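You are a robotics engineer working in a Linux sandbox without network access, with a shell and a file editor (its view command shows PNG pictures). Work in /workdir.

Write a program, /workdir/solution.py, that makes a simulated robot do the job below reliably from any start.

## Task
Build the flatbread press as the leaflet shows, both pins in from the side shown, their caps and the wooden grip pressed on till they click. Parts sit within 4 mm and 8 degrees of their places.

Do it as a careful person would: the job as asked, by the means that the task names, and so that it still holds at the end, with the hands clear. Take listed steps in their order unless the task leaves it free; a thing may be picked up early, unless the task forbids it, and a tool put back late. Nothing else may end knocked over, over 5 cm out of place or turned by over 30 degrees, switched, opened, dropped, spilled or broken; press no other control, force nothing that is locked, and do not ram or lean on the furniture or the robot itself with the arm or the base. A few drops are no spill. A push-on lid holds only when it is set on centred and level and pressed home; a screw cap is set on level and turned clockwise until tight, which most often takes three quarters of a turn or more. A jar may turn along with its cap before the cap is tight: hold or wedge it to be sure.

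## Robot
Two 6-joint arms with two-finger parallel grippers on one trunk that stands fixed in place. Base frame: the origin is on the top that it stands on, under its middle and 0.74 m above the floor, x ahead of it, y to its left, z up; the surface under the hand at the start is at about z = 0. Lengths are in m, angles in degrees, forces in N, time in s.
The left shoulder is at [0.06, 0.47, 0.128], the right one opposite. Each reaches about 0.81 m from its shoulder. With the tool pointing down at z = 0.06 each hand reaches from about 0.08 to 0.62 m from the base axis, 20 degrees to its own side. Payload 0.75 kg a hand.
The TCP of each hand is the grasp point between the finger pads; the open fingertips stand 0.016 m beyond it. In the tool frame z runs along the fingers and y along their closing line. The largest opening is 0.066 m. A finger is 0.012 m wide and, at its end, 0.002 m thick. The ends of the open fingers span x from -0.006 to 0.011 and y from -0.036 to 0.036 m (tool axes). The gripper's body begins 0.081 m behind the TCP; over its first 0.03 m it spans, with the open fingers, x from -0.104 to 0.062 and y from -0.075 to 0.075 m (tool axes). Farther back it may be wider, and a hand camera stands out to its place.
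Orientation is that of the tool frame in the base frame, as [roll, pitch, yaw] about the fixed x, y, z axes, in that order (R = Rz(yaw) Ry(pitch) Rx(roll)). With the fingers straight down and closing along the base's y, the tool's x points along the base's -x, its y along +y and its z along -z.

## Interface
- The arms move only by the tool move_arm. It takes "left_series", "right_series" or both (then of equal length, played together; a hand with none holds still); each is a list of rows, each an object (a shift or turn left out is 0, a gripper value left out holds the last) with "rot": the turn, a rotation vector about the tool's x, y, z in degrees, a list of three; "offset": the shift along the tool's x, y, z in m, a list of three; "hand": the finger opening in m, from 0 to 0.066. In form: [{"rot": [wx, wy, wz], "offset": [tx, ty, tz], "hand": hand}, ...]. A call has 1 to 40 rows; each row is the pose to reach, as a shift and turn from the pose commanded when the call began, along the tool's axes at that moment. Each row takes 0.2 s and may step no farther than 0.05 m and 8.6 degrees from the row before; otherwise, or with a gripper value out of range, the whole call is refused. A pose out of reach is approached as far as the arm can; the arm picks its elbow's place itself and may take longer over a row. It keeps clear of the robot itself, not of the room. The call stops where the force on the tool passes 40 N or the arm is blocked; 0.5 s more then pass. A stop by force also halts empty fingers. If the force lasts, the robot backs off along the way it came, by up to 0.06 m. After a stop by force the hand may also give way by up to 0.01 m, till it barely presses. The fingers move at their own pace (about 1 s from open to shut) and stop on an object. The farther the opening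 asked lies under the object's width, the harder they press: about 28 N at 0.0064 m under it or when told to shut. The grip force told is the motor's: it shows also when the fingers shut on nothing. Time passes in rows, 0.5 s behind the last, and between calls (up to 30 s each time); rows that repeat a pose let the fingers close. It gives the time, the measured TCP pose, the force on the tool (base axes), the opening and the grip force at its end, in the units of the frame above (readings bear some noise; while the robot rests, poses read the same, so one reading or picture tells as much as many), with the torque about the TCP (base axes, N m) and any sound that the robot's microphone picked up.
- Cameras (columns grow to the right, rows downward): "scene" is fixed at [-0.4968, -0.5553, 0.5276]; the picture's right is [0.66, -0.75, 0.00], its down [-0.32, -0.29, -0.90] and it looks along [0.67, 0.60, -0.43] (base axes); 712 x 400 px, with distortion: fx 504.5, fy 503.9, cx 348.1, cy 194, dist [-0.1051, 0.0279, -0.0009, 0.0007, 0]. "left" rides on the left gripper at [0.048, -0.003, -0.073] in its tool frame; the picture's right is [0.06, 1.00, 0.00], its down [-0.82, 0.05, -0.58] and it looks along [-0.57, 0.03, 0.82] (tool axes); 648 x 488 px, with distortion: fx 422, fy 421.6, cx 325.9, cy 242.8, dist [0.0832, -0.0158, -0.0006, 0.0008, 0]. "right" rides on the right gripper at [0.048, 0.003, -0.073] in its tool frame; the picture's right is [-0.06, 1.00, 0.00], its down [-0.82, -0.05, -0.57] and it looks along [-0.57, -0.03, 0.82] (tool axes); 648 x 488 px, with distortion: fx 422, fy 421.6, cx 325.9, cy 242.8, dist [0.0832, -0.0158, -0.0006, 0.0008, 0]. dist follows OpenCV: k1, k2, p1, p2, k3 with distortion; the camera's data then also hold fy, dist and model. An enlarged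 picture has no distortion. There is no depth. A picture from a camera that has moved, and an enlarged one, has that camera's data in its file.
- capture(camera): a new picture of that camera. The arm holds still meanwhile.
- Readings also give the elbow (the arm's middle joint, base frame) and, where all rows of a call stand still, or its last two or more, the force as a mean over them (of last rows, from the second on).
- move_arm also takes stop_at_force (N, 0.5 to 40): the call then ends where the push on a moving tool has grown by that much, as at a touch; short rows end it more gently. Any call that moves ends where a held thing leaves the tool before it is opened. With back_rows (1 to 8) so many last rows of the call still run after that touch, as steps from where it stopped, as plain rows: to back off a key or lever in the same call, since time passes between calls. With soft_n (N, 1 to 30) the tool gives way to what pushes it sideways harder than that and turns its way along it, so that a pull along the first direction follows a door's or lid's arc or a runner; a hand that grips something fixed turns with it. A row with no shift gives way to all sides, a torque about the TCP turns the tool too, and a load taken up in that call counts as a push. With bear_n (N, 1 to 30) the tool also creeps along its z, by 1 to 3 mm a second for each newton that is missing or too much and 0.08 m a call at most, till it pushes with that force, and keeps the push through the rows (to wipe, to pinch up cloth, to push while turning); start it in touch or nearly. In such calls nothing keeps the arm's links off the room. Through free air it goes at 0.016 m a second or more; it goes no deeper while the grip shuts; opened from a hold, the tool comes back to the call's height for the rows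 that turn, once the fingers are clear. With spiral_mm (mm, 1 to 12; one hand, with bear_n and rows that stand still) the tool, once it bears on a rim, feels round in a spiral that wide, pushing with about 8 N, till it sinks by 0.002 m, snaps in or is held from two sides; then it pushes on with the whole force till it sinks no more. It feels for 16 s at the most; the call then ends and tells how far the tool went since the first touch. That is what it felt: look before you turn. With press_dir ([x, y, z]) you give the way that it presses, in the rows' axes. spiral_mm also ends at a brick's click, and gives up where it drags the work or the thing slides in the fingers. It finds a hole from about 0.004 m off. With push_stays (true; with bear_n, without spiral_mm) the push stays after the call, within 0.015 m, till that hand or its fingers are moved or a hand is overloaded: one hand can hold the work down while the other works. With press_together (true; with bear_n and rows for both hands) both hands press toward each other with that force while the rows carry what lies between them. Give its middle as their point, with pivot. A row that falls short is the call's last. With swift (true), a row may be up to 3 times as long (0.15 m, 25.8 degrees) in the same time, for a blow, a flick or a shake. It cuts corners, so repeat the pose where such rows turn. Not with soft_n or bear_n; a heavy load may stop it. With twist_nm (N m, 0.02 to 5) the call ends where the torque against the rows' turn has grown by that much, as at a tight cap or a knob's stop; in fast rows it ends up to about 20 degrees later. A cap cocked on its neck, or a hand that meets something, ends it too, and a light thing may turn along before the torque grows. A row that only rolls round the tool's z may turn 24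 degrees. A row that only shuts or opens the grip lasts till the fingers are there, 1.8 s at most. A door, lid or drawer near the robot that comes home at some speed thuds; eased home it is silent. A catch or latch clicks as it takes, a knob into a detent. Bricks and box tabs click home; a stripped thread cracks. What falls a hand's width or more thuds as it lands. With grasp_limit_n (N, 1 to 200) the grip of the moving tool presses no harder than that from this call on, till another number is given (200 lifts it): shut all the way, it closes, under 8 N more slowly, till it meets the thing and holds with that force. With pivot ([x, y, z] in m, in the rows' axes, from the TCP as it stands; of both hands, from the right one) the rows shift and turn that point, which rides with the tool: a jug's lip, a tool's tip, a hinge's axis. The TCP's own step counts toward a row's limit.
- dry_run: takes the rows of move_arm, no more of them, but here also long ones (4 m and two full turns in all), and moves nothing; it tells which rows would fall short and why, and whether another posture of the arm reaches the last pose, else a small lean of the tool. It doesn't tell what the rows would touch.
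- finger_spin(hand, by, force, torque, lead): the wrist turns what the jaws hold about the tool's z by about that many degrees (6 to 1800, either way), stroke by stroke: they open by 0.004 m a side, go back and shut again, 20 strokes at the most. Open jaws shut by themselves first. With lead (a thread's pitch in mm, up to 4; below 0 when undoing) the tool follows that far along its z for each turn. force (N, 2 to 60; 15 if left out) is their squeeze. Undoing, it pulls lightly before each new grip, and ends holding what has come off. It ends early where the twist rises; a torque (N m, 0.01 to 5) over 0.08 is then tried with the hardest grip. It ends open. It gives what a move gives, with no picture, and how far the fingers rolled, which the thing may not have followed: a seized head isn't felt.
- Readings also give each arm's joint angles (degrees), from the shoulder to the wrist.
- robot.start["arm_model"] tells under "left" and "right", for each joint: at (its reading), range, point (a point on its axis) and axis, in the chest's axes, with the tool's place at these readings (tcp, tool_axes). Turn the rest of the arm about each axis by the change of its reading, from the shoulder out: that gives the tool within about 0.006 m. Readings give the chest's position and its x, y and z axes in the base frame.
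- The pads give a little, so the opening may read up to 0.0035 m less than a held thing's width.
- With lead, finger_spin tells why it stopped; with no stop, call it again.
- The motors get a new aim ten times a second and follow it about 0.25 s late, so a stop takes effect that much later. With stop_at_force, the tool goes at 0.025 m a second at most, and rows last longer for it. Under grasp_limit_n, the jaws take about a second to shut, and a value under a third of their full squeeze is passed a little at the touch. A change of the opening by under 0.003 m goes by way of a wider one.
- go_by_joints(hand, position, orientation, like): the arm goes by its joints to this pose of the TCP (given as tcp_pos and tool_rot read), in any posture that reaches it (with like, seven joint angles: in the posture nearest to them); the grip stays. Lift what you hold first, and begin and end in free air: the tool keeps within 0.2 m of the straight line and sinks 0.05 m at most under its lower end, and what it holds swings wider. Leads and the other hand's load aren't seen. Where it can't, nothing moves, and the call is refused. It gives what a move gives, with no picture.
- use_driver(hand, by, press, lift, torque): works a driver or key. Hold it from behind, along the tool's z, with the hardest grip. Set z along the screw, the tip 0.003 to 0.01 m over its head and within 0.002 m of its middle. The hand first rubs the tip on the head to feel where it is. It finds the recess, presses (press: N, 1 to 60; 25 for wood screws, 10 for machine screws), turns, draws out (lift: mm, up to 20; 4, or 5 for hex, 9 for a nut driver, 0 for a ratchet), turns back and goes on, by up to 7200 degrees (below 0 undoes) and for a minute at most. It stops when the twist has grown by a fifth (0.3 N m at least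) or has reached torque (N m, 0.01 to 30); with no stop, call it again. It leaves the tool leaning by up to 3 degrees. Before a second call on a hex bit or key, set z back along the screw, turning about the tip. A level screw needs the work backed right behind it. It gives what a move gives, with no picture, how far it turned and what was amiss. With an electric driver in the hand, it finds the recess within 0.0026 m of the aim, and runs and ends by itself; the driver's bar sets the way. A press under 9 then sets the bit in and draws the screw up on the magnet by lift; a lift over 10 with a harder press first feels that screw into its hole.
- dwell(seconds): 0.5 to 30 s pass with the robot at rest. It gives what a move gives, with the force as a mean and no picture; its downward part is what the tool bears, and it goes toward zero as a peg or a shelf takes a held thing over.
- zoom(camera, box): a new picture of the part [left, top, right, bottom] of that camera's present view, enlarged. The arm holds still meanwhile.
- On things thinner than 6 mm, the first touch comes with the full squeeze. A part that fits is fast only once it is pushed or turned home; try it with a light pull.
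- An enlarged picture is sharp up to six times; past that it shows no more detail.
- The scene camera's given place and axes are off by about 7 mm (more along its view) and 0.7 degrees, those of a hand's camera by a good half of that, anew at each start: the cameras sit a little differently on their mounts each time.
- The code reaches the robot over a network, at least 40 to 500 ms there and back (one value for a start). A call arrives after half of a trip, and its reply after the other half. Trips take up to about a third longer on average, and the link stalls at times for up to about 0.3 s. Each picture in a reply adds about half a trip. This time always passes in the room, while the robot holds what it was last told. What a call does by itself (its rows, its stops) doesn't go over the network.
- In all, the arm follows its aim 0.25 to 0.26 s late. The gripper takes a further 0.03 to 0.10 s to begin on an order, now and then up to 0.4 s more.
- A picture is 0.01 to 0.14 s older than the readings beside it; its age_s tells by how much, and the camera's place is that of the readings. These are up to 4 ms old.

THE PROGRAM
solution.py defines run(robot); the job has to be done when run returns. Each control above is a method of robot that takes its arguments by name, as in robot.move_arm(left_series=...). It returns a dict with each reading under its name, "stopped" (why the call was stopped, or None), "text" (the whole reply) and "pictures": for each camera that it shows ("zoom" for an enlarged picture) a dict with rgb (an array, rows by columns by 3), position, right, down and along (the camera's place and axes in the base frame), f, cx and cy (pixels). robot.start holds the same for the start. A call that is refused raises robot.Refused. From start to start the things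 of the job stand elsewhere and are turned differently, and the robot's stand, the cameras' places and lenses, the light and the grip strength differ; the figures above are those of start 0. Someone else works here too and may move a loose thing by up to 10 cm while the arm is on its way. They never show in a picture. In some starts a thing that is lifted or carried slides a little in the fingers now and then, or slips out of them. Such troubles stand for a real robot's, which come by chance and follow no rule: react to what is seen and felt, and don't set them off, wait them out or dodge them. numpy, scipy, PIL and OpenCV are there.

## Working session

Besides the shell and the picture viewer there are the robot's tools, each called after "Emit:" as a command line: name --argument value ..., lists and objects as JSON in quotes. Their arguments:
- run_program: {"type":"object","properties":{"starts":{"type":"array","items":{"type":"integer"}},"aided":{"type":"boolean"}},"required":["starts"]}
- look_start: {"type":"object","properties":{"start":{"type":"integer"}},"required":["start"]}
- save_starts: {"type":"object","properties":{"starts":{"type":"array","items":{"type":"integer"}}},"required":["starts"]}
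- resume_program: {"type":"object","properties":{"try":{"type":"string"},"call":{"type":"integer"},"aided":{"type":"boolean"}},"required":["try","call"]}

Start 0 reads:
t: 0.0
left_tcp_pos: [0.3491, 0.0454, 0.2179]
left_tool_rot: [178.9, -0.8, 179.5]
left_contact_force: [0.0, 2.2, 0.0]
left_moment: [0.03, 0.02, -0.03]
left_grip_width: 0.0658
left_grip_force: 0.1
left_joint angles: [55.7, 38.2, 0.0, 34.2, 0.1, 109.0, 55.2]
left_elbow: [0.1896, 0.2761, 0.3271]
right_tcp_pos: [0.3415, -0.3193, 0.2913]
right_tool_rot: [-179.6, -0.9, 180.0]
right_contact_force: [0.1, -0.6, -0.3]
right_moment: [-0.01, -0.04, 0.0]
right_grip_width: 0.0658
right_grip_force: 0.1
right_joint angles: [28.1, -5.8, 0.0, 84.6, 0.1, 102.3, 28.0]
right_elbow: [0.084, -0.4558, 0.4319]
chest position: [-0.0001, 0.0001, 0.128]
chest axes: [[1.0, -0.0004, 0.0], [0.0004, 1.0, 0.0], [0.0, 0.0, 1.0]]
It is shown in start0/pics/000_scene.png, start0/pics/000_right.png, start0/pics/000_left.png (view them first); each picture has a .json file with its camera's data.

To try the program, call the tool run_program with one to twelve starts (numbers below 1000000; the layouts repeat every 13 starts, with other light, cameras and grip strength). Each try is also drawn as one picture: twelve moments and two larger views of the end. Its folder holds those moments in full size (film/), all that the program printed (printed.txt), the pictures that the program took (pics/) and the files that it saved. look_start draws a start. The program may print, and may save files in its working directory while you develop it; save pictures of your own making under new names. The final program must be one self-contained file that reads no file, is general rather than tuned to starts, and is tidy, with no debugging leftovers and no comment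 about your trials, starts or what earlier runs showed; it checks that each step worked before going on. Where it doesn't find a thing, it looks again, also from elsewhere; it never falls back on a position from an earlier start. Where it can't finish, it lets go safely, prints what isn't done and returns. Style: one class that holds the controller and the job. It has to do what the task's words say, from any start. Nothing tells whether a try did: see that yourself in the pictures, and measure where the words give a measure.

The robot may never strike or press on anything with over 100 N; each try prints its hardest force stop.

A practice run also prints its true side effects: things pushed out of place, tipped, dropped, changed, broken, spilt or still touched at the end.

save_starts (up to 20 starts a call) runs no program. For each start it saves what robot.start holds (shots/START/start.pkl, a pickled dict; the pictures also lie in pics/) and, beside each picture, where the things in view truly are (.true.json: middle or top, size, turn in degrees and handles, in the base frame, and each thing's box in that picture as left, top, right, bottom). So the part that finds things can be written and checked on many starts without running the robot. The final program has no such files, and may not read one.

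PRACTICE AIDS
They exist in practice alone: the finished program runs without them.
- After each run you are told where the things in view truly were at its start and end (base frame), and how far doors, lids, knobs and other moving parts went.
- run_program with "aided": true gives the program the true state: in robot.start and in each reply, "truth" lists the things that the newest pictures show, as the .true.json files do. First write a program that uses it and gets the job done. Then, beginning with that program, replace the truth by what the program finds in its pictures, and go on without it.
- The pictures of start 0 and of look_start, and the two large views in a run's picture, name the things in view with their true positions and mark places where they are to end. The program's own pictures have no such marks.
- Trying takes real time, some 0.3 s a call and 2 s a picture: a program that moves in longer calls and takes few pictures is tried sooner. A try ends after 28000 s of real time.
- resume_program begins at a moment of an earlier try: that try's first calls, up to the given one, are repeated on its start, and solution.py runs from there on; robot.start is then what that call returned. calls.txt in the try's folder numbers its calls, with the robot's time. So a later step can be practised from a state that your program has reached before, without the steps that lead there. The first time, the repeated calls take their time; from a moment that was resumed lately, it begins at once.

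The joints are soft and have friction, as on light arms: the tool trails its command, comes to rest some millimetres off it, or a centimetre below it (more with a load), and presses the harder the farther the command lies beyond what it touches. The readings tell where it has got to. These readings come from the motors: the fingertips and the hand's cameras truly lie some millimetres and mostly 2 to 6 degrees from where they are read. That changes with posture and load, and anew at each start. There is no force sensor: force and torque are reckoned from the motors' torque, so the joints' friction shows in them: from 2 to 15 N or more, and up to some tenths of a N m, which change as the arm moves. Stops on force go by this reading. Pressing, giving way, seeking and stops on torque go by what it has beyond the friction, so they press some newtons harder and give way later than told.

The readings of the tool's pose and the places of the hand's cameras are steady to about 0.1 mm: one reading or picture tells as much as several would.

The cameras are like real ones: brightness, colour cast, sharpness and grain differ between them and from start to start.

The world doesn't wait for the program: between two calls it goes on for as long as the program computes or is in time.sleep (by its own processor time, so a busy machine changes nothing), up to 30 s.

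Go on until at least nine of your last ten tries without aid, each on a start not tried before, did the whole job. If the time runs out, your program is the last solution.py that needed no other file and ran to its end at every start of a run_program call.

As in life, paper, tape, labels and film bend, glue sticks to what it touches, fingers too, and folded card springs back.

```bash
cd /workdir; ls -laR . | head -50; cat start0/pics/*.json; nproc; free -g; python3 -c "import cv2, scipy, numpy; print(cv2.__version__, scipy.__version__, numpy.__version__)"; pip list 2>/dev/null
```

```text
.:
total 16
drwxr-xr-x  4 agent agent 4096 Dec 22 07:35 .
drwxr-xr-x 22 root  root  4096 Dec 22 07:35 ..
drwxr-xr-x  2 agent agent 4096 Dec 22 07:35 pics
drwxr-xr-x  3 agent agent 4096 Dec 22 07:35 start0

./pics:
total 8
drwxr-xr-x 2 agent agent 4096 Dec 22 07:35 .
drwxr-xr-x 4 agent agent 4096 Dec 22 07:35 ..

./start0:
total 12
drwxr-xr-x 3 agent agent 4096 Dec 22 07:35 .
drwxr-xr-x 4 agent agent 4096 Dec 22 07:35 ..
drwxr-xr-x 2 agent agent 4096 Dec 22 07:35 pics

./start0/pics:
total 1020
drwxr-xr-x 2 agent agent   4096 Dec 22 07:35 .
drwxr-xr-x 3 agent agent   4096 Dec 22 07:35 ..
-rw-r--r-- 1 agent agent    276 Jan  1  1970 000_left.json
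-rw-r--r-- 1 agent agent 338118 Jan  1  1970 000_left.png
-rw-r--r-- 1 agent agent    280 Jan  1  1970 000_right.json
-rw-r--r-- 1 agent agent 304587 Jan  1  1970 000_right.png
-rw-r--r-- 1 agent agent    279 Jan  1  1970 000_scene.json
-rw-r--r-- 1 agent agent 375872 Jan  1  1970 000_scene.png
{"position": [0.3026, 0.0409, 0.291], "right": [-0.0497, 0.9985, 0.0208], "down": [0.8239, 0.0293, 0.5659], "along": [0.5644, 0.0453, -0.8242], "f": 422.0, "cx": 325.9, "cy": 242.8, "fy": 421.6, "dist": [0.0832, -0.0158, -0.0006, 0.0008, 0], "model": "radial", "age_s": 0.024}{"position": [0.2958, -0.3158, 0.3651], "right": [0.0602, 0.9981, -0.0072], "down": [0.8252, -0.0457, 0.5631], "along": [0.5617, -0.0398, -0.8264], "f": 422.0, "cx": 325.9, "cy": 242.8, "fy": 421.6, "dist": [0.0832, -0.0158, -0.0006, 0.0008, 0], "model": "radial", "age_s": 0.022}{"position": [-0.4968, -0.5553, 0.5276], "right": [0.6636, -0.7481, 0.0], "down": [-0.3228, -0.2864, -0.9021], "along": [0.6749, 0.5986, -0.4315], "f": 504.5, "cx": 348.1, "cy": 194.0, "fy": 503.9, "dist": [-0.1051, 0.0279, -0.0009, 0.0007, 0], "model": "radial", "age_s": 0.101}2
               total        used        free      shared  buff/cache   available
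Mem:               3           0           3           0           0           3
Swap:              0           0           0
4.12.0 1.16.1 2.3.5
```

View /workdir/start0/pics/000_scene.png

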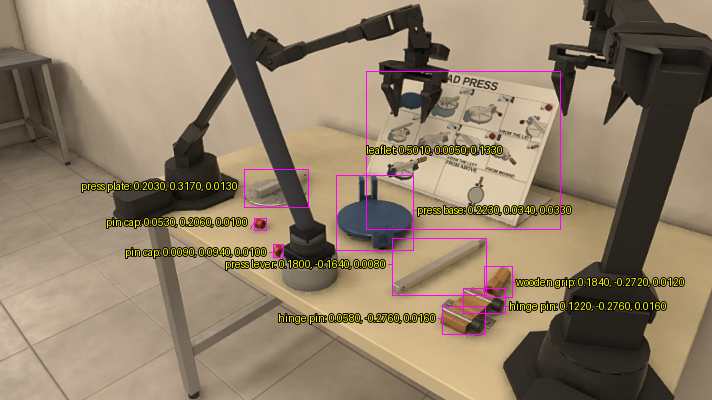

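View /workdir/start0/pics/000_right.png

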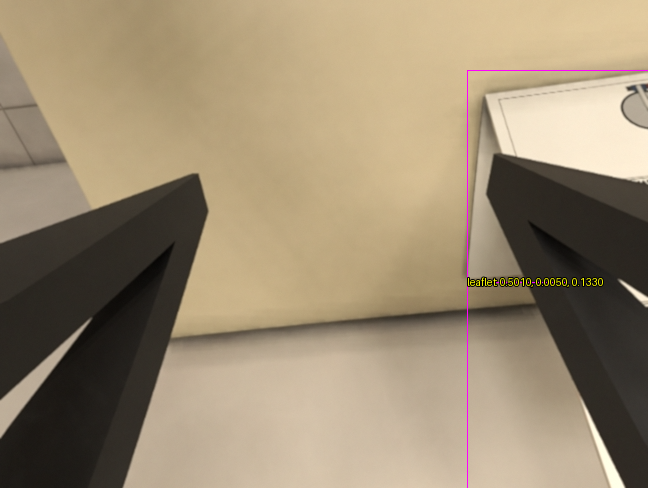

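View /workdir/start0/pics/000_left.png

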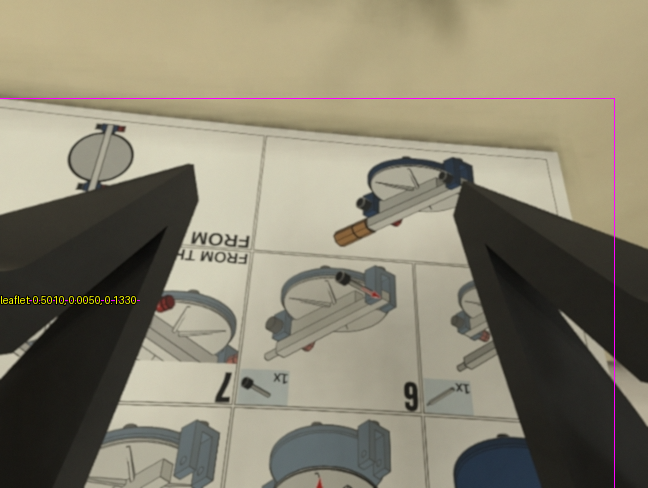

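Emit:
save_starts --starts '[0,1,2,3,4,5,6,7,8,9,10,11,12]'

```text
shots/0: start.pkl, pics/000_scene.true.json, pics/000_right.true.json, pics/000_left.true.json
shots/1: start.pkl, pics/000_scene.true.json, pics/000_right.true.json, pics/000_left.true.json
shots/2: start.pkl, pics/000_scene.true.json, pics/000_right.true.json, pics/000_left.true.json
shots/3: start.pkl, pics/000_scene.true.json, pics/000_right.true.json, pics/000_left.true.json
shots/4: start.pkl, pics/000_scene.true.json, pics/000_right.true.json, pics/000_left.true.json
shots/5: start.pkl, pics/000_scene.true.json, pics/000_right.true.json, pics/000_left.true.json
shots/6: start.pkl, pics/000_scene.true.json, pics/000_right.true.json, pics/000_left.true.json
shots/7: start.pkl, pics/000_scene.true.json, pics/000_right.true.json, pics/000_left.true.json
shots/8: start.pkl, pics/000_scene.true.json, pics/000_right.true.json, pics/000_left.true.json
shots/9: start.pkl, pics/000_scene.true.json, pics/000_right.true.json, pics/000_left.true.json
shots/10: start.pkl, pics/000_scene.true.json, pics/000_right.true.json, pics/000_left.true.json
shots/11: start.pkl, pics/000_scene.true.json, pics/000_right.true.json, pics/000_left.true.json
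shots/12: start.pkl, pics/000_scene.true.json, pics/000_right.true.json, pics/000_left.true.json
```

Emit:
look_start --start 1

```text
t: 0.0
left_tcp_pos: [0.2779, 0.2197, 0.3055]
left_tool_rot: [179.2, -0.8, 179.9]
left_contact_force: [-0.2, -0.1, 0.2]
left_moment: [0.0, 0.05, -0.01]
left_grip_width: 0.066
left_grip_force: 0.0
left_joint angles: [48.9, -2.7, 0.0, 78.3, 0.1, 105.6, 48.8]
left_elbow: [0.0887, 0.4354, 0.4303]
right_tcp_pos: [0.2873, 0.0041, 0.2208]
right_tool_rot: [-179.3, -0.4, -179.4]
right_contact_force: [-0.1, -1.0, -1.5]
right_moment: [-0.02, 0.0, 0.01]
right_grip_width: 0.0662
right_grip_force: 0.1
right_joint angles: [64.3, 45.7, 0.0, 19.7, 0.1, 115.5, 63.8]
right_elbow: [0.1715, -0.2388, 0.2941]
chest position: [0.0001, 0.0, 0.1281]
chest axes: [[1.0, 0.0, 0.0], [0.0, 1.0, 0.0], [0.0, 0.0, 1.0]]
pictures: runs/002_start1/pics/000_scene.png, runs/002_start1/pics/000_right.png, runs/002_start1/pics/000_left.png
```

```bash
cd /workdir; ls -R shots/0 runs; cat shots/0/pics/000_scene.true.json; echo; python3 -c "
import pickle,pprint
s=pickle.load(open('shots/0/start.pkl','rb'))
for k,v in s.items():
    if k=='pictures':
        for c,p in v.items(): print(c,{a:(b.shape if a=='rgb' else b) for a,b in p.items()})
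    else: print(k); pprint.pprint(v)
"
python3 -c "
from PIL import Image
W=Image.new('RGB',(712*2,400*4))
for k in range(2):
  W=Image.new('RGB',(712*2,400*4))
  for i in range(8):
    n=k*8+i
    if n>12: break
    W.paste(Image.open(f'shots/{n}/pics/000_scene.png'),((i%2)*712,(i//2)*400))
  W.save(f'/tmp/m{k}.png')
"
```

```text
runs:
002_start1

runs/002_start1:
pics

runs/002_start1/pics:
000_left.json
000_left.png
000_right.json
000_right.png
000_scene.json
000_scene.png

shots/0:
pics
start.pkl

shots/0/pics:
000_left.json
000_left.png
000_left.true.json
000_right.json
000_right.png
000_right.true.json
000_scene.json
000_scene.png
000_scene.true.json
{"time_s": 0.0, "things": [{"name": "press base", "centre": [0.223, 0.034, 0.033], "size": [0.16, 0.217, 0.066], "yaw": 139.0, "tilt": 0, "foot_top_z": [0.0, 0.066], "box": [336, 175, 413, 250]}, {"name": "press plate", "centre": [0.203, 0.317, 0.013], "size": [0.152, 0.182, 0.026], "yaw": -88.0, "tilt": 0, "foot_top_z": [0.0, 0.026], "box": [244, 169, 308, 207]}, {"name": "press lever", "centre": [0.18, -0.164, 0.008], "size": [0.016, 0.016, 0.246], "yaw": -98.0, "tilt": 90, "foot_top_z": [0.0, 0.016], "box": [392, 238, 486, 295]}, {"name": "hinge pin", "centre": [0.058, -0.276, 0.016], "size": [0.02, 0.02, 0.07], "yaw": 0.0, "tilt": 90, "foot_top_z": [0.004, 0.028], "box": [442, 306, 485, 334]}, {"name": "hinge pin", "centre": [0.122, -0.276, 0.016], "size": [0.02, 0.02, 0.07], "yaw": 0.0, "tilt": 90, "foot_top_z": [0.004, 0.028], "box": [463, 288, 505, 313]}, {"name": "wooden grip", "centre": [0.184, -0.272, 0.012], "size": [0.026, 0.026, 0.068], "yaw": -84.0, "tilt": 90, "foot_top_z": [-0.005, 0.029], "box": [484, 266, 512, 297]}, {"name": "pin cap", "centre": [0.009, 0.094, 0.01], "size": [0.021, 0.021, 0.018],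 "yaw": -24.0, "tilt": 90, "foot_top_z": [-0.004, 0.023], "box": [273, 244, 283, 257]}, {"name": "pin cap", "centre": [0.053, 0.206, 0.01], "size": [0.021, 0.021, 0.018], "yaw": 17.0, "tilt": 90, "foot_top_z": [-0.004, 0.023], "box": [254, 218, 266, 230]}, {"name": "leaflet", "centre": [0.501, 0.005, 0.133], "size": [0.42, 0.193, 0.265], "yaw": -91.0, "tilt": 0, "foot_top_z": [0.0, 0.265], "box": [366, 71, 560, 229]}]}
stopped
None
text
('t: 0.0\n'
 'left_tcp_pos: [0.3491, 0.0454, 0.2179]\n'
 'left_tool_rot: [178.9, -0.8, 179.5]\n'
 'left_contact_force: [0.0, 2.2, 0.0]\n'
 'left_moment: [0.03, 0.02, -0.03]\n'
 'left_grip_width: 0.0658\n'
 'left_grip_force: 0.1\n'
 'left_joint angles: [55.7, 38.2, 0.0, 34.2, 0.1, 109.0, 55.2]\n'
 'left_elbow: [0.1896, 0.2761, 0.3271]\n'
 'right_tcp_pos: [0.3415, -0.3193, 0.2913]\n'
 'right_tool_rot: [-179.6, -0.9, 180.0]\n'
 'right_contact_force: [0.1, -0.6, -0.3]\n'
 'right_moment: [-0.01, -0.04, 0.0]\n'
 'right_grip_width: 0.0658\n'
 'right_grip_force: 0.1\n'
 'right_joint angles: [28.1, -5.8, 0.0, 84.6, 0.1, 102.3, 28.0]\n'
 'right_elbow: [0.084, -0.4558, 0.4319]\n'
 'chest position: [-0.0001, 0.0001, 0.128]\n'
 'chest axes: [[1.0, -0.0004, 0.0], [0.0004, 1.0, 0.0], [0.0, 0.0, 1.0]]')
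t
0.0
left_tcp_pos
[0.3491, 0.0454, 0.2179]
left_tool_rot
[178.9, -0.8, 179.5]
left_contact_force
[0.0, 2.2, 0.0]
left_moment
[0.03, 0.02, -0.03]
left_grip_width
0.0658
left_grip_force
0.1
left_joint angles
[55.7, 38.2, 0.0, 34.2, 0.1, 109.0, 55.2]
left_elbow
[0.1896, 0.2761, 0.3271]
right_tcp_pos
[0.3415, -0.3193, 0.2913]
right_tool_rot
[-179.6, -0.9, 180.0]
right_contact_force
[0.1, -0.6, -0.3]
right_moment
[-0.01, -0.04, 0.0]
right_grip_width
0.0658
right_grip_force
0.1
right_joint angles
[28.1, -5.8, 0.0, 84.6, 0.1, 102.3, 28.0]
right_elbow
[0.084, -0.4558, 0.4319]
chest position
[-0.0001, 0.0001, 0.128]
chest axes
[[1.0, -0.0004, 0.0], [0.0004, 1.0, 0.0], [0.0, 0.0, 1.0]]
scene {'position': array([-0.4968, -0.5553,  0.5276]), 'right': array([ 0.6636, -0.7481,  0.    ]), 'down': array([-0.3228, -0.2864, -0.9021]), 'along': array([ 0.6749,  0.5986, -0.4315]), 'f': 504.5, 'cx': 348.1, 'cy': 194.0, 'fy': 503.9, 'dist': array([-0.1051,  0.0279, -0.0009,  0.0007,  0.    ]), 'model': 'radial', 'age_s': 0.101, 'rgb': (400, 712, 3)}
right {'position': array([ 0.2958, -0.3158,  0.3651]), 'right': array([ 0.0602,  0.9981, -0.0072]), 'down': array([ 0.8252, -0.0457,  0.5631]), 'along': array([ 0.5617, -0.0398, -0.8264]), 'f': 422.0, 'cx': 325.9, 'cy': 242.8, 'fy': 421.6, 'dist': array([ 0.0832, -0.0158, -0.0006,  0.0008,  0.    ]), 'model': 'radial', 'age_s': 0.022, 'rgb': (488, 648, 3)}
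left {'position': array([0.3026, 0.0409, 0.291 ]), 'right': array([-0.0497,  0.9985,  0.0208]), 'down': array([0.8239, 0.0293, 0.5659]), 'along': array([ 0.5644,  0.0453, -0.8242]), 'f': 422.0, 'cx': 325.9, 'cy': 242.8, 'fy': 421.6, 'dist': array([ 0.0832, -0.0158, -0.0006,  0.0008,  0.    ]), 'model': 'radial', 'age_s': 0.024, 'rgb': (488, 648, 3)}
arm_model
{'left': {'at': [55.72, 38.24, 0.0, 34.15, 0.05, 109.0, 55.18],
          'axis': [[0.0, 0.0, -1.0],
                   [0.8263, 0.5632, 0.0],
                   [0.0, 0.0, 0.0],
                   [0.8263, 0.5632, 0.0],
                   [-0.5369, 0.7876, -0.3025],
                   [0.8265, 0.563, -0.0009],
                   [0.0144, -0.0195, 0.9997]],
          'point': [[0.06, 0.47, -0.048],
                    [0.06, 0.47, 0.0],
                    [0.06, 0.47, 0.0],
                    [0.1909, 0.2779, 0.1988],
                    [0.2983, 0.1204, 0.2593],
                    [0.352, 0.0416, 0.2895],
                    [0.3505, 0.0437, 0.1848]],
          'range': [[-175.0, 175.0],
                    [-104.0, 70.0],
                    [0.0, 0.0],
                    [2.0, 178.0],
                    [-175.0, 175.0],
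                    [-105.0, 126.0],
                    [-175.0, 175.0]],
          'slides': [False, False, False, False, False, False, False],
          'tcp': [0.3492, 0.0455, 0.0899],
          'tool_axes': [[-0.9999, 0.0088, 0.0137],
                        [0.0091, 0.9998, 0.0194],
                        [-0.0136, 0.0195, -0.9997]]},
 'right': {'at': [28.14, -5.79, 0.0, 84.55, 0.1, 102.31, 28.04],
           'axis': [[0.0, 0.0, 1.0],
                    [-0.4716, 0.8818, 0.0],
                    [0.0, 0.0, 0.0],
                    [-0.4716, 0.8818, 0.0],
                    [0.8649, 0.4625, 0.1949],
                    [-0.4719, 0.8817, 0.0018],
                    [-0.0173, -0.0073, -0.9998]],
           'point': [[0.06, -0.47, -0.048],
                     [0.06, -0.47, 0.0],
                     [0.06, -0.47, 0.0],
                     [0.0856, -0.4563, 0.3045],
                     [0.2585, -0.3638, 0.3435],
                     [0.345, -0.3176, 0.363],
                     [0.3432, -0.3183, 0.2582]],
           'range': [[-175.0, 175.0],
                     [-104.0, 70.0],
                     [0.0, 0.0],
                     [2.0, 178.0],
                     [-175.0, 175.0],
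                     [-105.0, 126.0],
                     [-175.0, 175.0]],
           'slides': [False, False, False, False, False, False, False],
           'tcp': [0.3417, -0.319, 0.1633],
           'tool_axes': [[-0.9999, -0.0011, 0.0165],
                         [-0.0012, 1.0, -0.0072],
                         [-0.0165, -0.0073, -0.9998]]}}
```

View /tmp/m0.png

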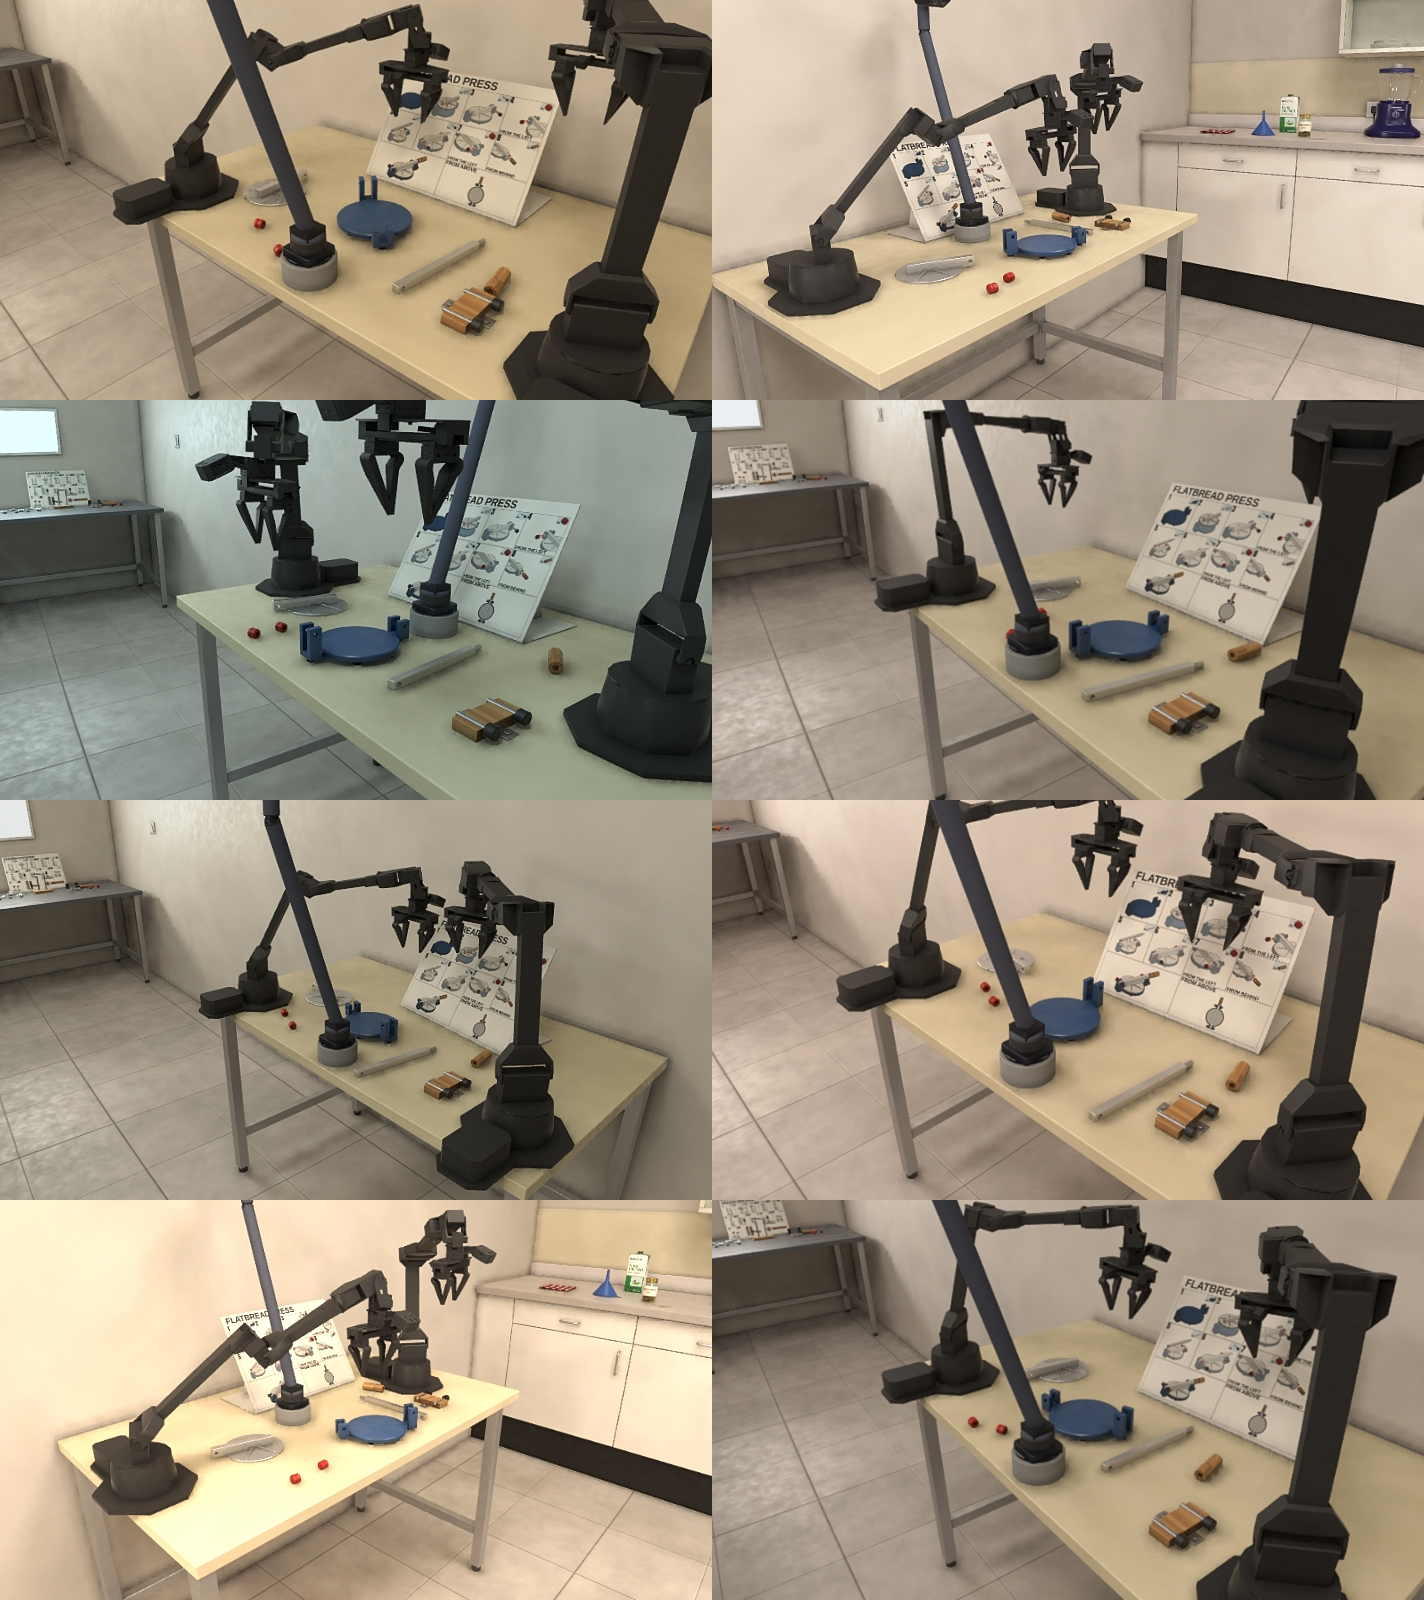

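View /tmp/m1.png

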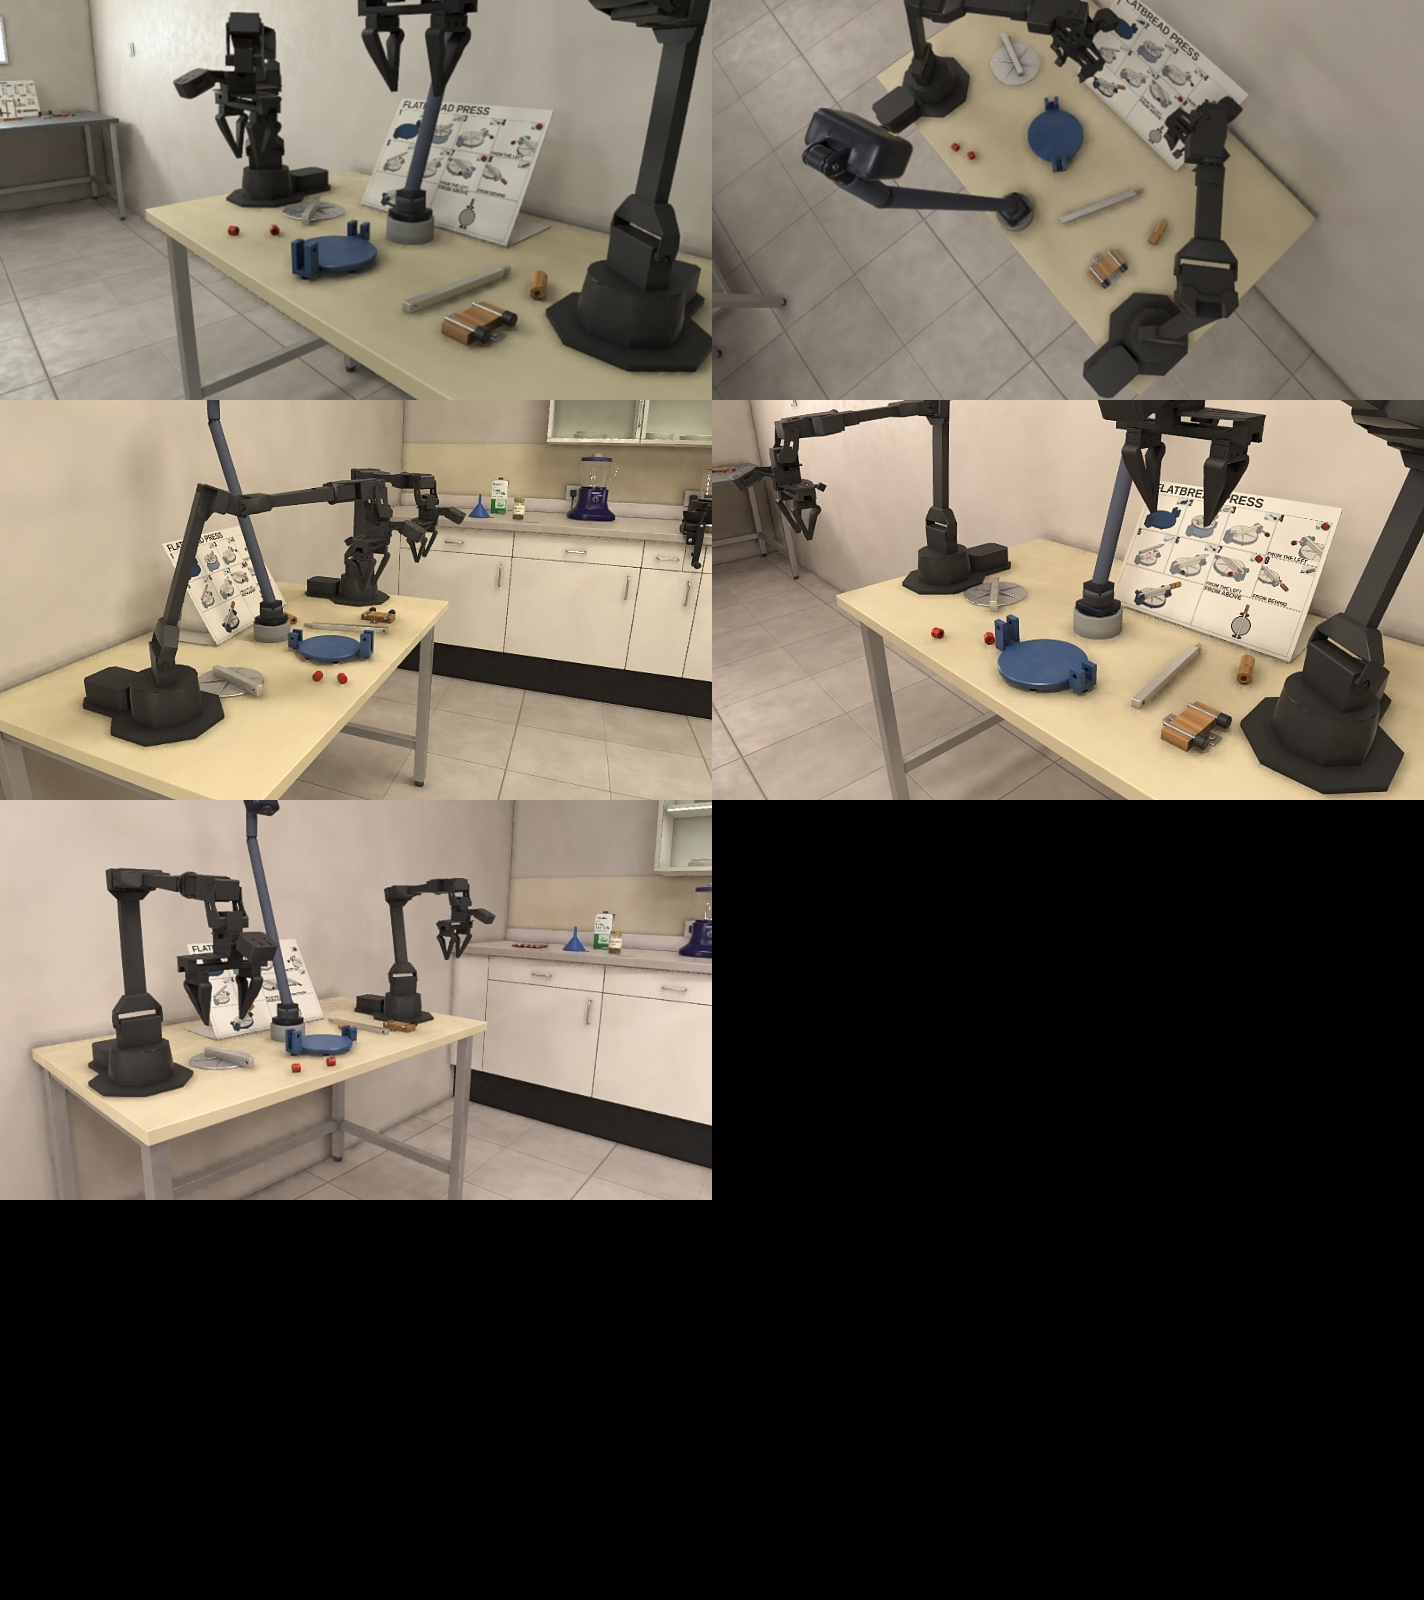

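```bash
cd /workdir; python3 -c "
import pickle,json
for n in range(13):
    s=pickle.load(open(f'shots/{n}/start.pkl','rb'))
    print('==',n,'L',s['left_tcp_pos'],s['left_tool_rot'],'R',s['right_tcp_pos'],s['right_tool_rot'])
    p=s['pictures']['scene']; print('  cam',p['position'],p['along'],p['f'],p['rgb'].shape, s['pictures']['left']['f'],s['pictures']['left']['rgb'].shape, s['arm_model']['left']['point'][1],s['arm_model']['right']['point'][1], s['chest position'])
    for t in json.load(open(f'shots/{n}/pics/000_scene.true.json'))['things']:
        print('   ',t['name'],t['centre'],t['size'],t['yaw'],t['tilt'],{k:v for k,v in t.items() if k not in ('name','centre','size','yaw','tilt','box','foot_top_z')})
"
```

```text
== 0 L [0.3491, 0.0454, 0.2179] [178.9, -0.8, 179.5] R [0.3415, -0.3193, 0.2913] [-179.6, -0.9, 180.0]
  cam [-0.4968 -0.5553  0.5276] [ 0.6749  0.5986 -0.4315] 504.5 (400, 712, 3) 422.0 (488, 648, 3) [0.06, 0.47, 0.0] [0.06, -0.47, 0.0] [-0.0001, 0.0001, 0.128]
    press base [0.223, 0.034, 0.033] [0.16, 0.217, 0.066] 139.0 0 {}
    press plate [0.203, 0.317, 0.013] [0.152, 0.182, 0.026] -88.0 0 {}
    press lever [0.18, -0.164, 0.008] [0.016, 0.016, 0.246] -98.0 90 {}
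    hinge pin [0.058, -0.276, 0.016] [0.02, 0.02, 0.07] 0.0 90 {}
    hinge pin [0.122, -0.276, 0.016] [0.02, 0.02, 0.07] 0.0 90 {}
    wooden grip [0.184, -0.272, 0.012] [0.026, 0.026, 0.068] -84.0 90 {}
    pin cap [0.009, 0.094, 0.01] [0.021, 0.021, 0.018] -24.0 90 {}
    pin cap [0.053, 0.206, 0.01] [0.021, 0.021, 0.018] 17.0 90 {}
    leaflet [0.501, 0.005, 0.133] [0.42, 0.193, 0.265] -91.0 0 {}
== 1 L [0.2779, 0.2197, 0.3055] [179.2, -0.8, 179.9] R [0.2873, 0.0041, 0.2208] [-179.3, -0.4, -179.4]
  cam [ 1.0252 -0.9491  0.3879] [-0.5898  0.7839 -0.1941] 504.5 (400, 712, 3) 422.0 (488, 648, 3) [0.06, 0.47, 0.0] [0.06, -0.47, 0.0] [0.0001, 0.0, 0.1281]
    press base [0.238, 0.03, 0.033] [0.16, 0.217, 0.066] -27.0 0 {}
    press plate [0.129, -0.239, 0.013] [0.152, 0.182, 0.026] -28.0 0 {}
    press lever [0.135, 0.212, 0.008] [0.016, 0.016, 0.246] 91.0 90 {}
    hinge pin [0.292, 0.326, 0.016] [0.02, 0.02, 0.07] 180.0 90 {}
    hinge pin [0.228, 0.326, 0.016] [0.02, 0.02, 0.07] 180.0 90 {}
    wooden grip [0.086, 0.299, 0.012] [0.026, 0.026, 0.068] 76.0 90 {}
    pin cap [0.313, -0.191, 0.01] [0.021, 0.021, 0.018] 180.0 90 {}
    pin cap [0.327, -0.256, 0.01] [0.021, 0.021, 0.018] 167.0 90 {}
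== 2 L [0.3234, 0.2656, 0.2951] [179.4, -0.9, 179.9] R [0.3448, -0.0652, 0.2188] [-179.0, -0.8, -179.5]
  cam [0.7186 0.7065 0.356 ] [-0.5655 -0.7832 -0.2584] 504.5 (400, 712, 3) 422.0 (488, 648, 3) [0.06, 0.47, 0.0] [0.06, -0.47, 0.0] [0.0, 0.0001, 0.1281]
    press base [0.194, -0.005, 0.033] [0.16, 0.217, 0.066] 87.0 0 {}
    press plate [0.123, -0.289, 0.013] [0.152, 0.182, 0.026] -104.0 0 {}
    press lever [0.127, 0.145, 0.008] [0.016, 0.016, 0.246] 97.0 90 {}
    hinge pin [0.242, 0.326, 0.016] [0.02, 0.02, 0.07] 180.0 90 {}
    hinge pin [0.178, 0.326, 0.016] [0.02, 0.02, 0.07] 180.0 90 {}
    wooden grip [-0.041, 0.261, 0.012] [0.026, 0.026, 0.068] 124.0 90 {}
    pin cap [0.262, -0.176, 0.01] [0.021, 0.021, 0.018] -166.0 90 {}
    pin cap [0.324, -0.174, 0.01] [0.021, 0.021, 0.018] -159.0 90 {}
== 3 L [0.3947, 0.4705, 0.2023] [-180.0, -1.1, 179.8] R [0.2536, -0.3711, 0.3341] [-179.6, -0.7, -179.9]
  cam [-0.4386 -0.6987  0.4454] [ 0.5474  0.7645 -0.3404] 504.5 (400, 712, 3) 422.0 (488, 648, 3) [0.06, 0.47, 0.0] [0.06, -0.47, 0.0] [-0.0, 0.0001, 0.128]
    press base [0.191, -0.023, 0.033] [0.16, 0.217, 0.066] -96.0 0 {}
    press plate [0.26, 0.329, 0.013] [0.152, 0.182, 0.026] -103.0 0 {}
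    press lever [0.124, -0.165, 0.008] [0.016, 0.016, 0.246] -100.0 90 {}
    hinge pin [0.058, -0.276, 0.016] [0.02, 0.02, 0.07] 0.0 90 {}
    hinge pin [0.122, -0.276, 0.016] [0.02, 0.02, 0.07] 0.0 90 {}
    wooden grip [0.341, -0.208, 0.012] [0.026, 0.026, 0.068] -97.0 90 {}
    pin cap [0.03, 0.128, 0.01] [0.021, 0.021, 0.018] -42.0 90 {}
    pin cap [0.147, 0.188, 0.01] [0.021, 0.021, 0.018] -20.0 90 {}
== 4 L [0.3434, 0.0773, 0.2185] [179.0, -0.7, 179.6] R [0.3204, -0.1475, 0.2563] [-179.1, -0.8, -179.6]
  cam [-0.7133 -0.8725  0.6001] [ 0.6036  0.7119 -0.359 ] 504.5 (400, 712, 3) 422.0 (488, 648, 3) [0.06, 0.47, 0.0] [0.06, -0.47, 0.0] [0.0001, -0.0001, 0.128]
    press base [0.178, 0.072, 0.033] [0.16, 0.217, 0.066] -12.0 0 {}
    press plate [0.244, 0.347, 0.013] [0.152, 0.182, 0.026] -9.0 0 {}
    press lever [0.094, -0.119, 0.008] [0.016, 0.016, 0.246] -99.0 90 {}
    hinge pin [0.058, -0.276, 0.016] [0.02, 0.02, 0.07] 0.0 90 {}
    hinge pin [0.122, -0.276, 0.016] [0.02, 0.02, 0.07] 0.0 90 {}
    wooden grip [0.252, -0.253, 0.012] [0.026, 0.026, 0.068] -82.0 90 {}
    pin cap [0.015, 0.218, 0.01] [0.021, 0.021, 0.018] -23.0 90 {}
    pin cap [0.049, 0.307, 0.01] [0.021, 0.021, 0.018] -19.0 90 {}
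    leaflet [0.433, -0.088, 0.133] [0.42, 0.193, 0.265] -98.0 0 {}
== 5 L [0.3296, 0.1268, 0.256] [179.1, -0.8, 179.6] R [0.3175, -0.1532, 0.22] [-179.1, -0.7, -179.7]
  cam [-0.4833 -0.5493  0.5549] [ 0.6356  0.6146 -0.4673] 504.5 (400, 712, 3) 422.0 (488, 648, 3) [0.06, 0.47, 0.0] [0.06, -0.47, 0.0] [0.0001, -0.0001, 0.1283]
    press base [0.168, 0.075, 0.033] [0.16, 0.217, 0.066] 91.0 0 {}
    press plate [0.287, 0.388, 0.013] [0.152, 0.182, 0.026] 170.0 0 {}
    press lever [0.105, -0.185, 0.008] [0.016, 0.016, 0.246] -98.0 90 {}
    hinge pin [0.058, -0.276, 0.016] [0.02, 0.02, 0.07] 0.0 90 {}
    hinge pin [0.122, -0.276, 0.016] [0.02, 0.02, 0.07] 0.0 90 {}
    wooden grip [0.243, -0.287, 0.012] [0.026, 0.026, 0.068] -80.0 90 {}
    pin cap [0.114, 0.236, 0.01] [0.021, 0.021, 0.018] -4.0 90 {}
    pin cap [0.143, 0.306, 0.01] [0.021, 0.021, 0.018] -18.0 90 {}
    leaflet [0.433, -0.067, 0.133] [0.42, 0.193, 0.265] -88.0 0 {}
== 6 L [0.2912, 0.3015, 0.3441] [179.4, -0.8, 179.9] R [0.2872, 0.0056, 0.2182] [-178.8, -0.6, -179.4]
  cam [ 1.0116 -0.8458  0.565 ] [-0.6462  0.6833 -0.3398] 504.5 (400, 712, 3) 422.0 (488, 648, 3) [0.06, 0.47, 0.0] [0.06, -0.47, 0.0] [-0.0002, 0.0, 0.1279]
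    press base [0.23, 0.091, 0.033] [0.16, 0.217, 0.066] 151.0 0 {}
    press plate [0.064, -0.204, 0.013] [0.152, 0.182, 0.026] 163.0 0 {}
    press lever [0.15, 0.253, 0.008] [0.016, 0.016, 0.246] 91.0 90 {}
    hinge pin [0.242, 0.376, 0.016] [0.02, 0.02, 0.07] 180.0 90 {}
    hinge pin [0.178, 0.376, 0.016] [0.02, 0.02, 0.07] 180.0 90 {}
    wooden grip [0.011, 0.333, 0.012] [0.026, 0.026, 0.068] 108.0 90 {}
    pin cap [0.267, -0.141, 0.01] [0.021, 0.021, 0.018] -180.0 90 {}
    pin cap [0.269, -0.227, 0.01] [0.021, 0.021, 0.018] 172.0 90 {}
== 7 L [0.3255, 0.136, 0.2192] [179.0, -0.8, 179.6] R [0.3576, -0.2145, 0.2203] [-179.3, -1.0, -179.8]
  cam [-0.4166 -0.6596  0.5601] [ 0.5269  0.7122 -0.4639] 504.5 (400, 712, 3) 422.0 (488, 648, 3) [0.06, 0.47, 0.0] [0.06, -0.47, 0.0] [-0.0, 0.0, 0.1281]
    press base [0.177, 0.082, 0.033] [0.16, 0.217, 0.066] 15.0 0 {}
    press plate [0.287, 0.343, 0.013] [0.152, 0.182, 0.026] 83.0 0 {}
    press lever [0.217, -0.078, 0.008] [0.016, 0.016, 0.246] -91.0 90 {}
    hinge pin [0.058, -0.276, 0.016] [0.02, 0.02, 0.07] 0.0 90 {}
    hinge pin [0.122, -0.276, 0.016] [0.02, 0.02, 0.07] 0.0 90 {}
    wooden grip [0.247, -0.199, 0.012] [0.026, 0.026, 0.068] -78.0 90 {}
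    pin cap [0.011, 0.156, 0.01] [0.021, 0.021, 0.018] 22.0 90 {}
    pin cap [-0.023, 0.221, 0.01] [0.021, 0.021, 0.018] -5.0 90 {}
    leaflet [0.485, -0.077, 0.133] [0.42, 0.193, 0.265] -85.0 0 {}
== 8 L [0.3126, 0.2788, 0.3383] [179.3, -0.9, 179.9] R [0.3493, -0.0406, 0.218] [-178.9, -0.7, -179.6]
  cam [0.7553 0.6875 0.3643] [-0.6233 -0.7373 -0.2605] 504.5 (400, 712, 3) 422.0 (488, 648, 3) [0.06, 0.47, 0.0] [0.06, -0.47, 0.0] [0.0001, 0.0001, 0.1281]
    press base [0.2, -0.006, 0.033] [0.16, 0.217, 0.066] 110.0 0 {}
    press plate [0.055, -0.269, 0.013] [0.152, 0.182, 0.026] -47.0 0 {}
    press lever [0.127, 0.234, 0.008] [0.016, 0.016, 0.246] 85.0 90 {}
    hinge pin [0.242, 0.326, 0.016] [0.02, 0.02, 0.07] 180.0 90 {}
    hinge pin [0.178, 0.326, 0.016] [0.02, 0.02, 0.07] 180.0 90 {}
    wooden grip [0.038, 0.32, 0.012] [0.026, 0.026, 0.068] 117.0 90 {}
    pin cap [0.209, -0.199, 0.01] [0.021, 0.021, 0.018] 158.0 90 {}
    pin cap [0.278, -0.253, 0.01] [0.021, 0.021, 0.018] -155.0 90 {}
== 9 L [0.3237, 0.1402, 0.2198] [179.0, -0.8, 179.6] R [0.367, -0.1978, 0.2201] [-179.2, -1.0, -179.8]
  cam [-0.0636 -0.2589  1.0921] [ 0.1693  0.1999 -0.9651] 408.0 (400, 712, 3) 422.0 (488, 648, 3) [0.06, 0.47, 0.0] [0.06, -0.47, 0.0] [0.0001, 0.0002, 0.128]
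    press base [0.23, 0.102, 0.033] [0.16, 0.217, 0.066] -34.0 0 {}
    press plate [0.301, 0.384, 0.013] [0.152, 0.182, 0.026] -18.0 0 {}
    press lever [0.197, -0.138, 0.008] [0.016, 0.016, 0.246] -109.0 90 {}
    hinge pin [0.058, -0.276, 0.016] [0.02, 0.02, 0.07] 0.0 90 {}
    hinge pin [0.122, -0.276, 0.016] [0.02, 0.02, 0.07] 0.0 90 {}
    wooden grip [0.258, -0.294, 0.012] [0.026, 0.026, 0.068] -71.0 90 {}
    pin cap [0.009, 0.213, 0.01] [0.021, 0.021, 0.018] -13.0 90 {}
    pin cap [-0.011, 0.263, 0.01] [0.021, 0.021, 0.018] 14.0 90 {}
    leaflet [0.513, 0.013, 0.133] [0.42, 0.193, 0.265] -88.0 0 {}
== 10 L [0.3446, 0.2368, 0.2201] [179.2, -0.9, 179.9] R [0.3316, -0.1182, 0.2198] [-179.1, -0.7, -179.6]
  cam [ 0.722  -1.1172  0.476 ] [-0.4008  0.8771 -0.2646] 504.5 (400, 712, 3) 422.0 (488, 648, 3) [0.06, 0.47, 0.0] [0.06, -0.47, 0.0] [-0.0, -0.0001, 0.1278]
    press base [0.197, -0.038, 0.033] [0.16, 0.217, 0.066] 95.0 0 {}
    press plate [0.087, -0.297, 0.013] [0.152, 0.182, 0.026] -107.0 0 {}
    press lever [0.159, 0.137, 0.008] [0.016, 0.016, 0.246] 103.0 90 {}
    hinge pin [0.242, 0.276, 0.016] [0.02, 0.02, 0.07] 180.0 90 {}
    hinge pin [0.178, 0.276, 0.016] [0.02, 0.02, 0.07] 180.0 90 {}
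    wooden grip [-0.03, 0.139, 0.012] [0.026, 0.026, 0.068] 61.0 90 {}
    pin cap [0.243, -0.198, 0.01] [0.021, 0.021, 0.018] -172.0 90 {}
    pin cap [0.298, -0.186, 0.01] [0.021, 0.021, 0.018] -140.0 90 {}
== 11 L [0.2627, 0.3265, 0.3456] [179.5, -0.8, -180.0] R [0.3946, -0.4693, 0.2021] [-180.0, -1.1, -179.6]
  cam [0.7286 0.6162 0.4565] [-0.6575 -0.6524 -0.377 ] 504.5 (400, 712, 3) 422.0 (488, 648, 3) [0.06, 0.47, 0.0] [0.06, -0.47, 0.0] [-0.0, -0.0001, 0.128]
    press base [0.191, 0.037, 0.033] [0.16, 0.217, 0.066] 0.0 0 {}
    press plate [0.04, -0.286, 0.013] [0.152, 0.182, 0.026] -41.0 0 {}
    press lever [0.051, 0.212, 0.008] [0.016, 0.016, 0.246] 97.0 90 {}
    hinge pin [0.192, 0.326, 0.016] [0.02, 0.02, 0.07] 180.0 90 {}
    hinge pin [0.128, 0.326, 0.016] [0.02, 0.02, 0.07] 180.0 90 {}
    wooden grip [-0.039, 0.307, 0.012] [0.026, 0.026, 0.068] 110.0 90 {}
    pin cap [0.195, -0.11, 0.01] [0.021, 0.021, 0.018] 148.0 90 {}
    pin cap [0.254, -0.201, 0.01] [0.021, 0.021, 0.018] -164.0 90 {}
== 12 L [0.3152, 0.3655, 0.2456] [179.5, -1.0, 179.9] R [0.3946, -0.4694, 0.202] [-179.9, -1.2, -179.6]
  cam [ 1.0858 -0.9209  0.3739] [-0.6724  0.7221 -0.1627] 504.5 (400, 712, 3) 422.0 (488, 648, 3) [0.06, 0.47, 0.0] [0.06, -0.47, 0.0] [0.0001, 0.0001, 0.1279]
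    press base [0.15, -0.006, 0.033] [0.16, 0.217, 0.066] -5.0 0 {}
    press plate [0.067, -0.26, 0.013] [0.152, 0.182, 0.026] -80.0 0 {}
    press lever [0.056, 0.235, 0.008] [0.016, 0.016, 0.246] 91.0 90 {}
    hinge pin [0.192, 0.326, 0.016] [0.02, 0.02, 0.07] 180.0 90 {}
    hinge pin [0.128, 0.326, 0.016] [0.02, 0.02, 0.07] 180.0 90 {}
    wooden grip [0.064, 0.182, 0.012] [0.026, 0.026, 0.068] 76.0 90 {}
    pin cap [0.272, -0.097, 0.01] [0.021, 0.021, 0.018] 159.0 90 {}
    pin cap [0.249, -0.188, 0.01] [0.021, 0.021, 0.018] 152.0 90 {}
```

```bash
cd /workdir; cat > solution.py <<'EOF'
import numpy as np
from PIL import Image
def run(robot):
    p=robot.start['pictures']['scene']
    for k,b in enumerate([(410,80,610,250),(410,80,510,160),(510,80,610,160),(410,140,510,220),(490,140,590,220),(410,180,510,260),(490,180,590,260)]):
        r=robot.zoom(camera='scene',box=list(b))
        print(r['text'])
        print({a:(b.shape if a=='rgb' else b) for a,b in r['pictures']['zoom'].items()})
EOF
```

```text
(no output)
```

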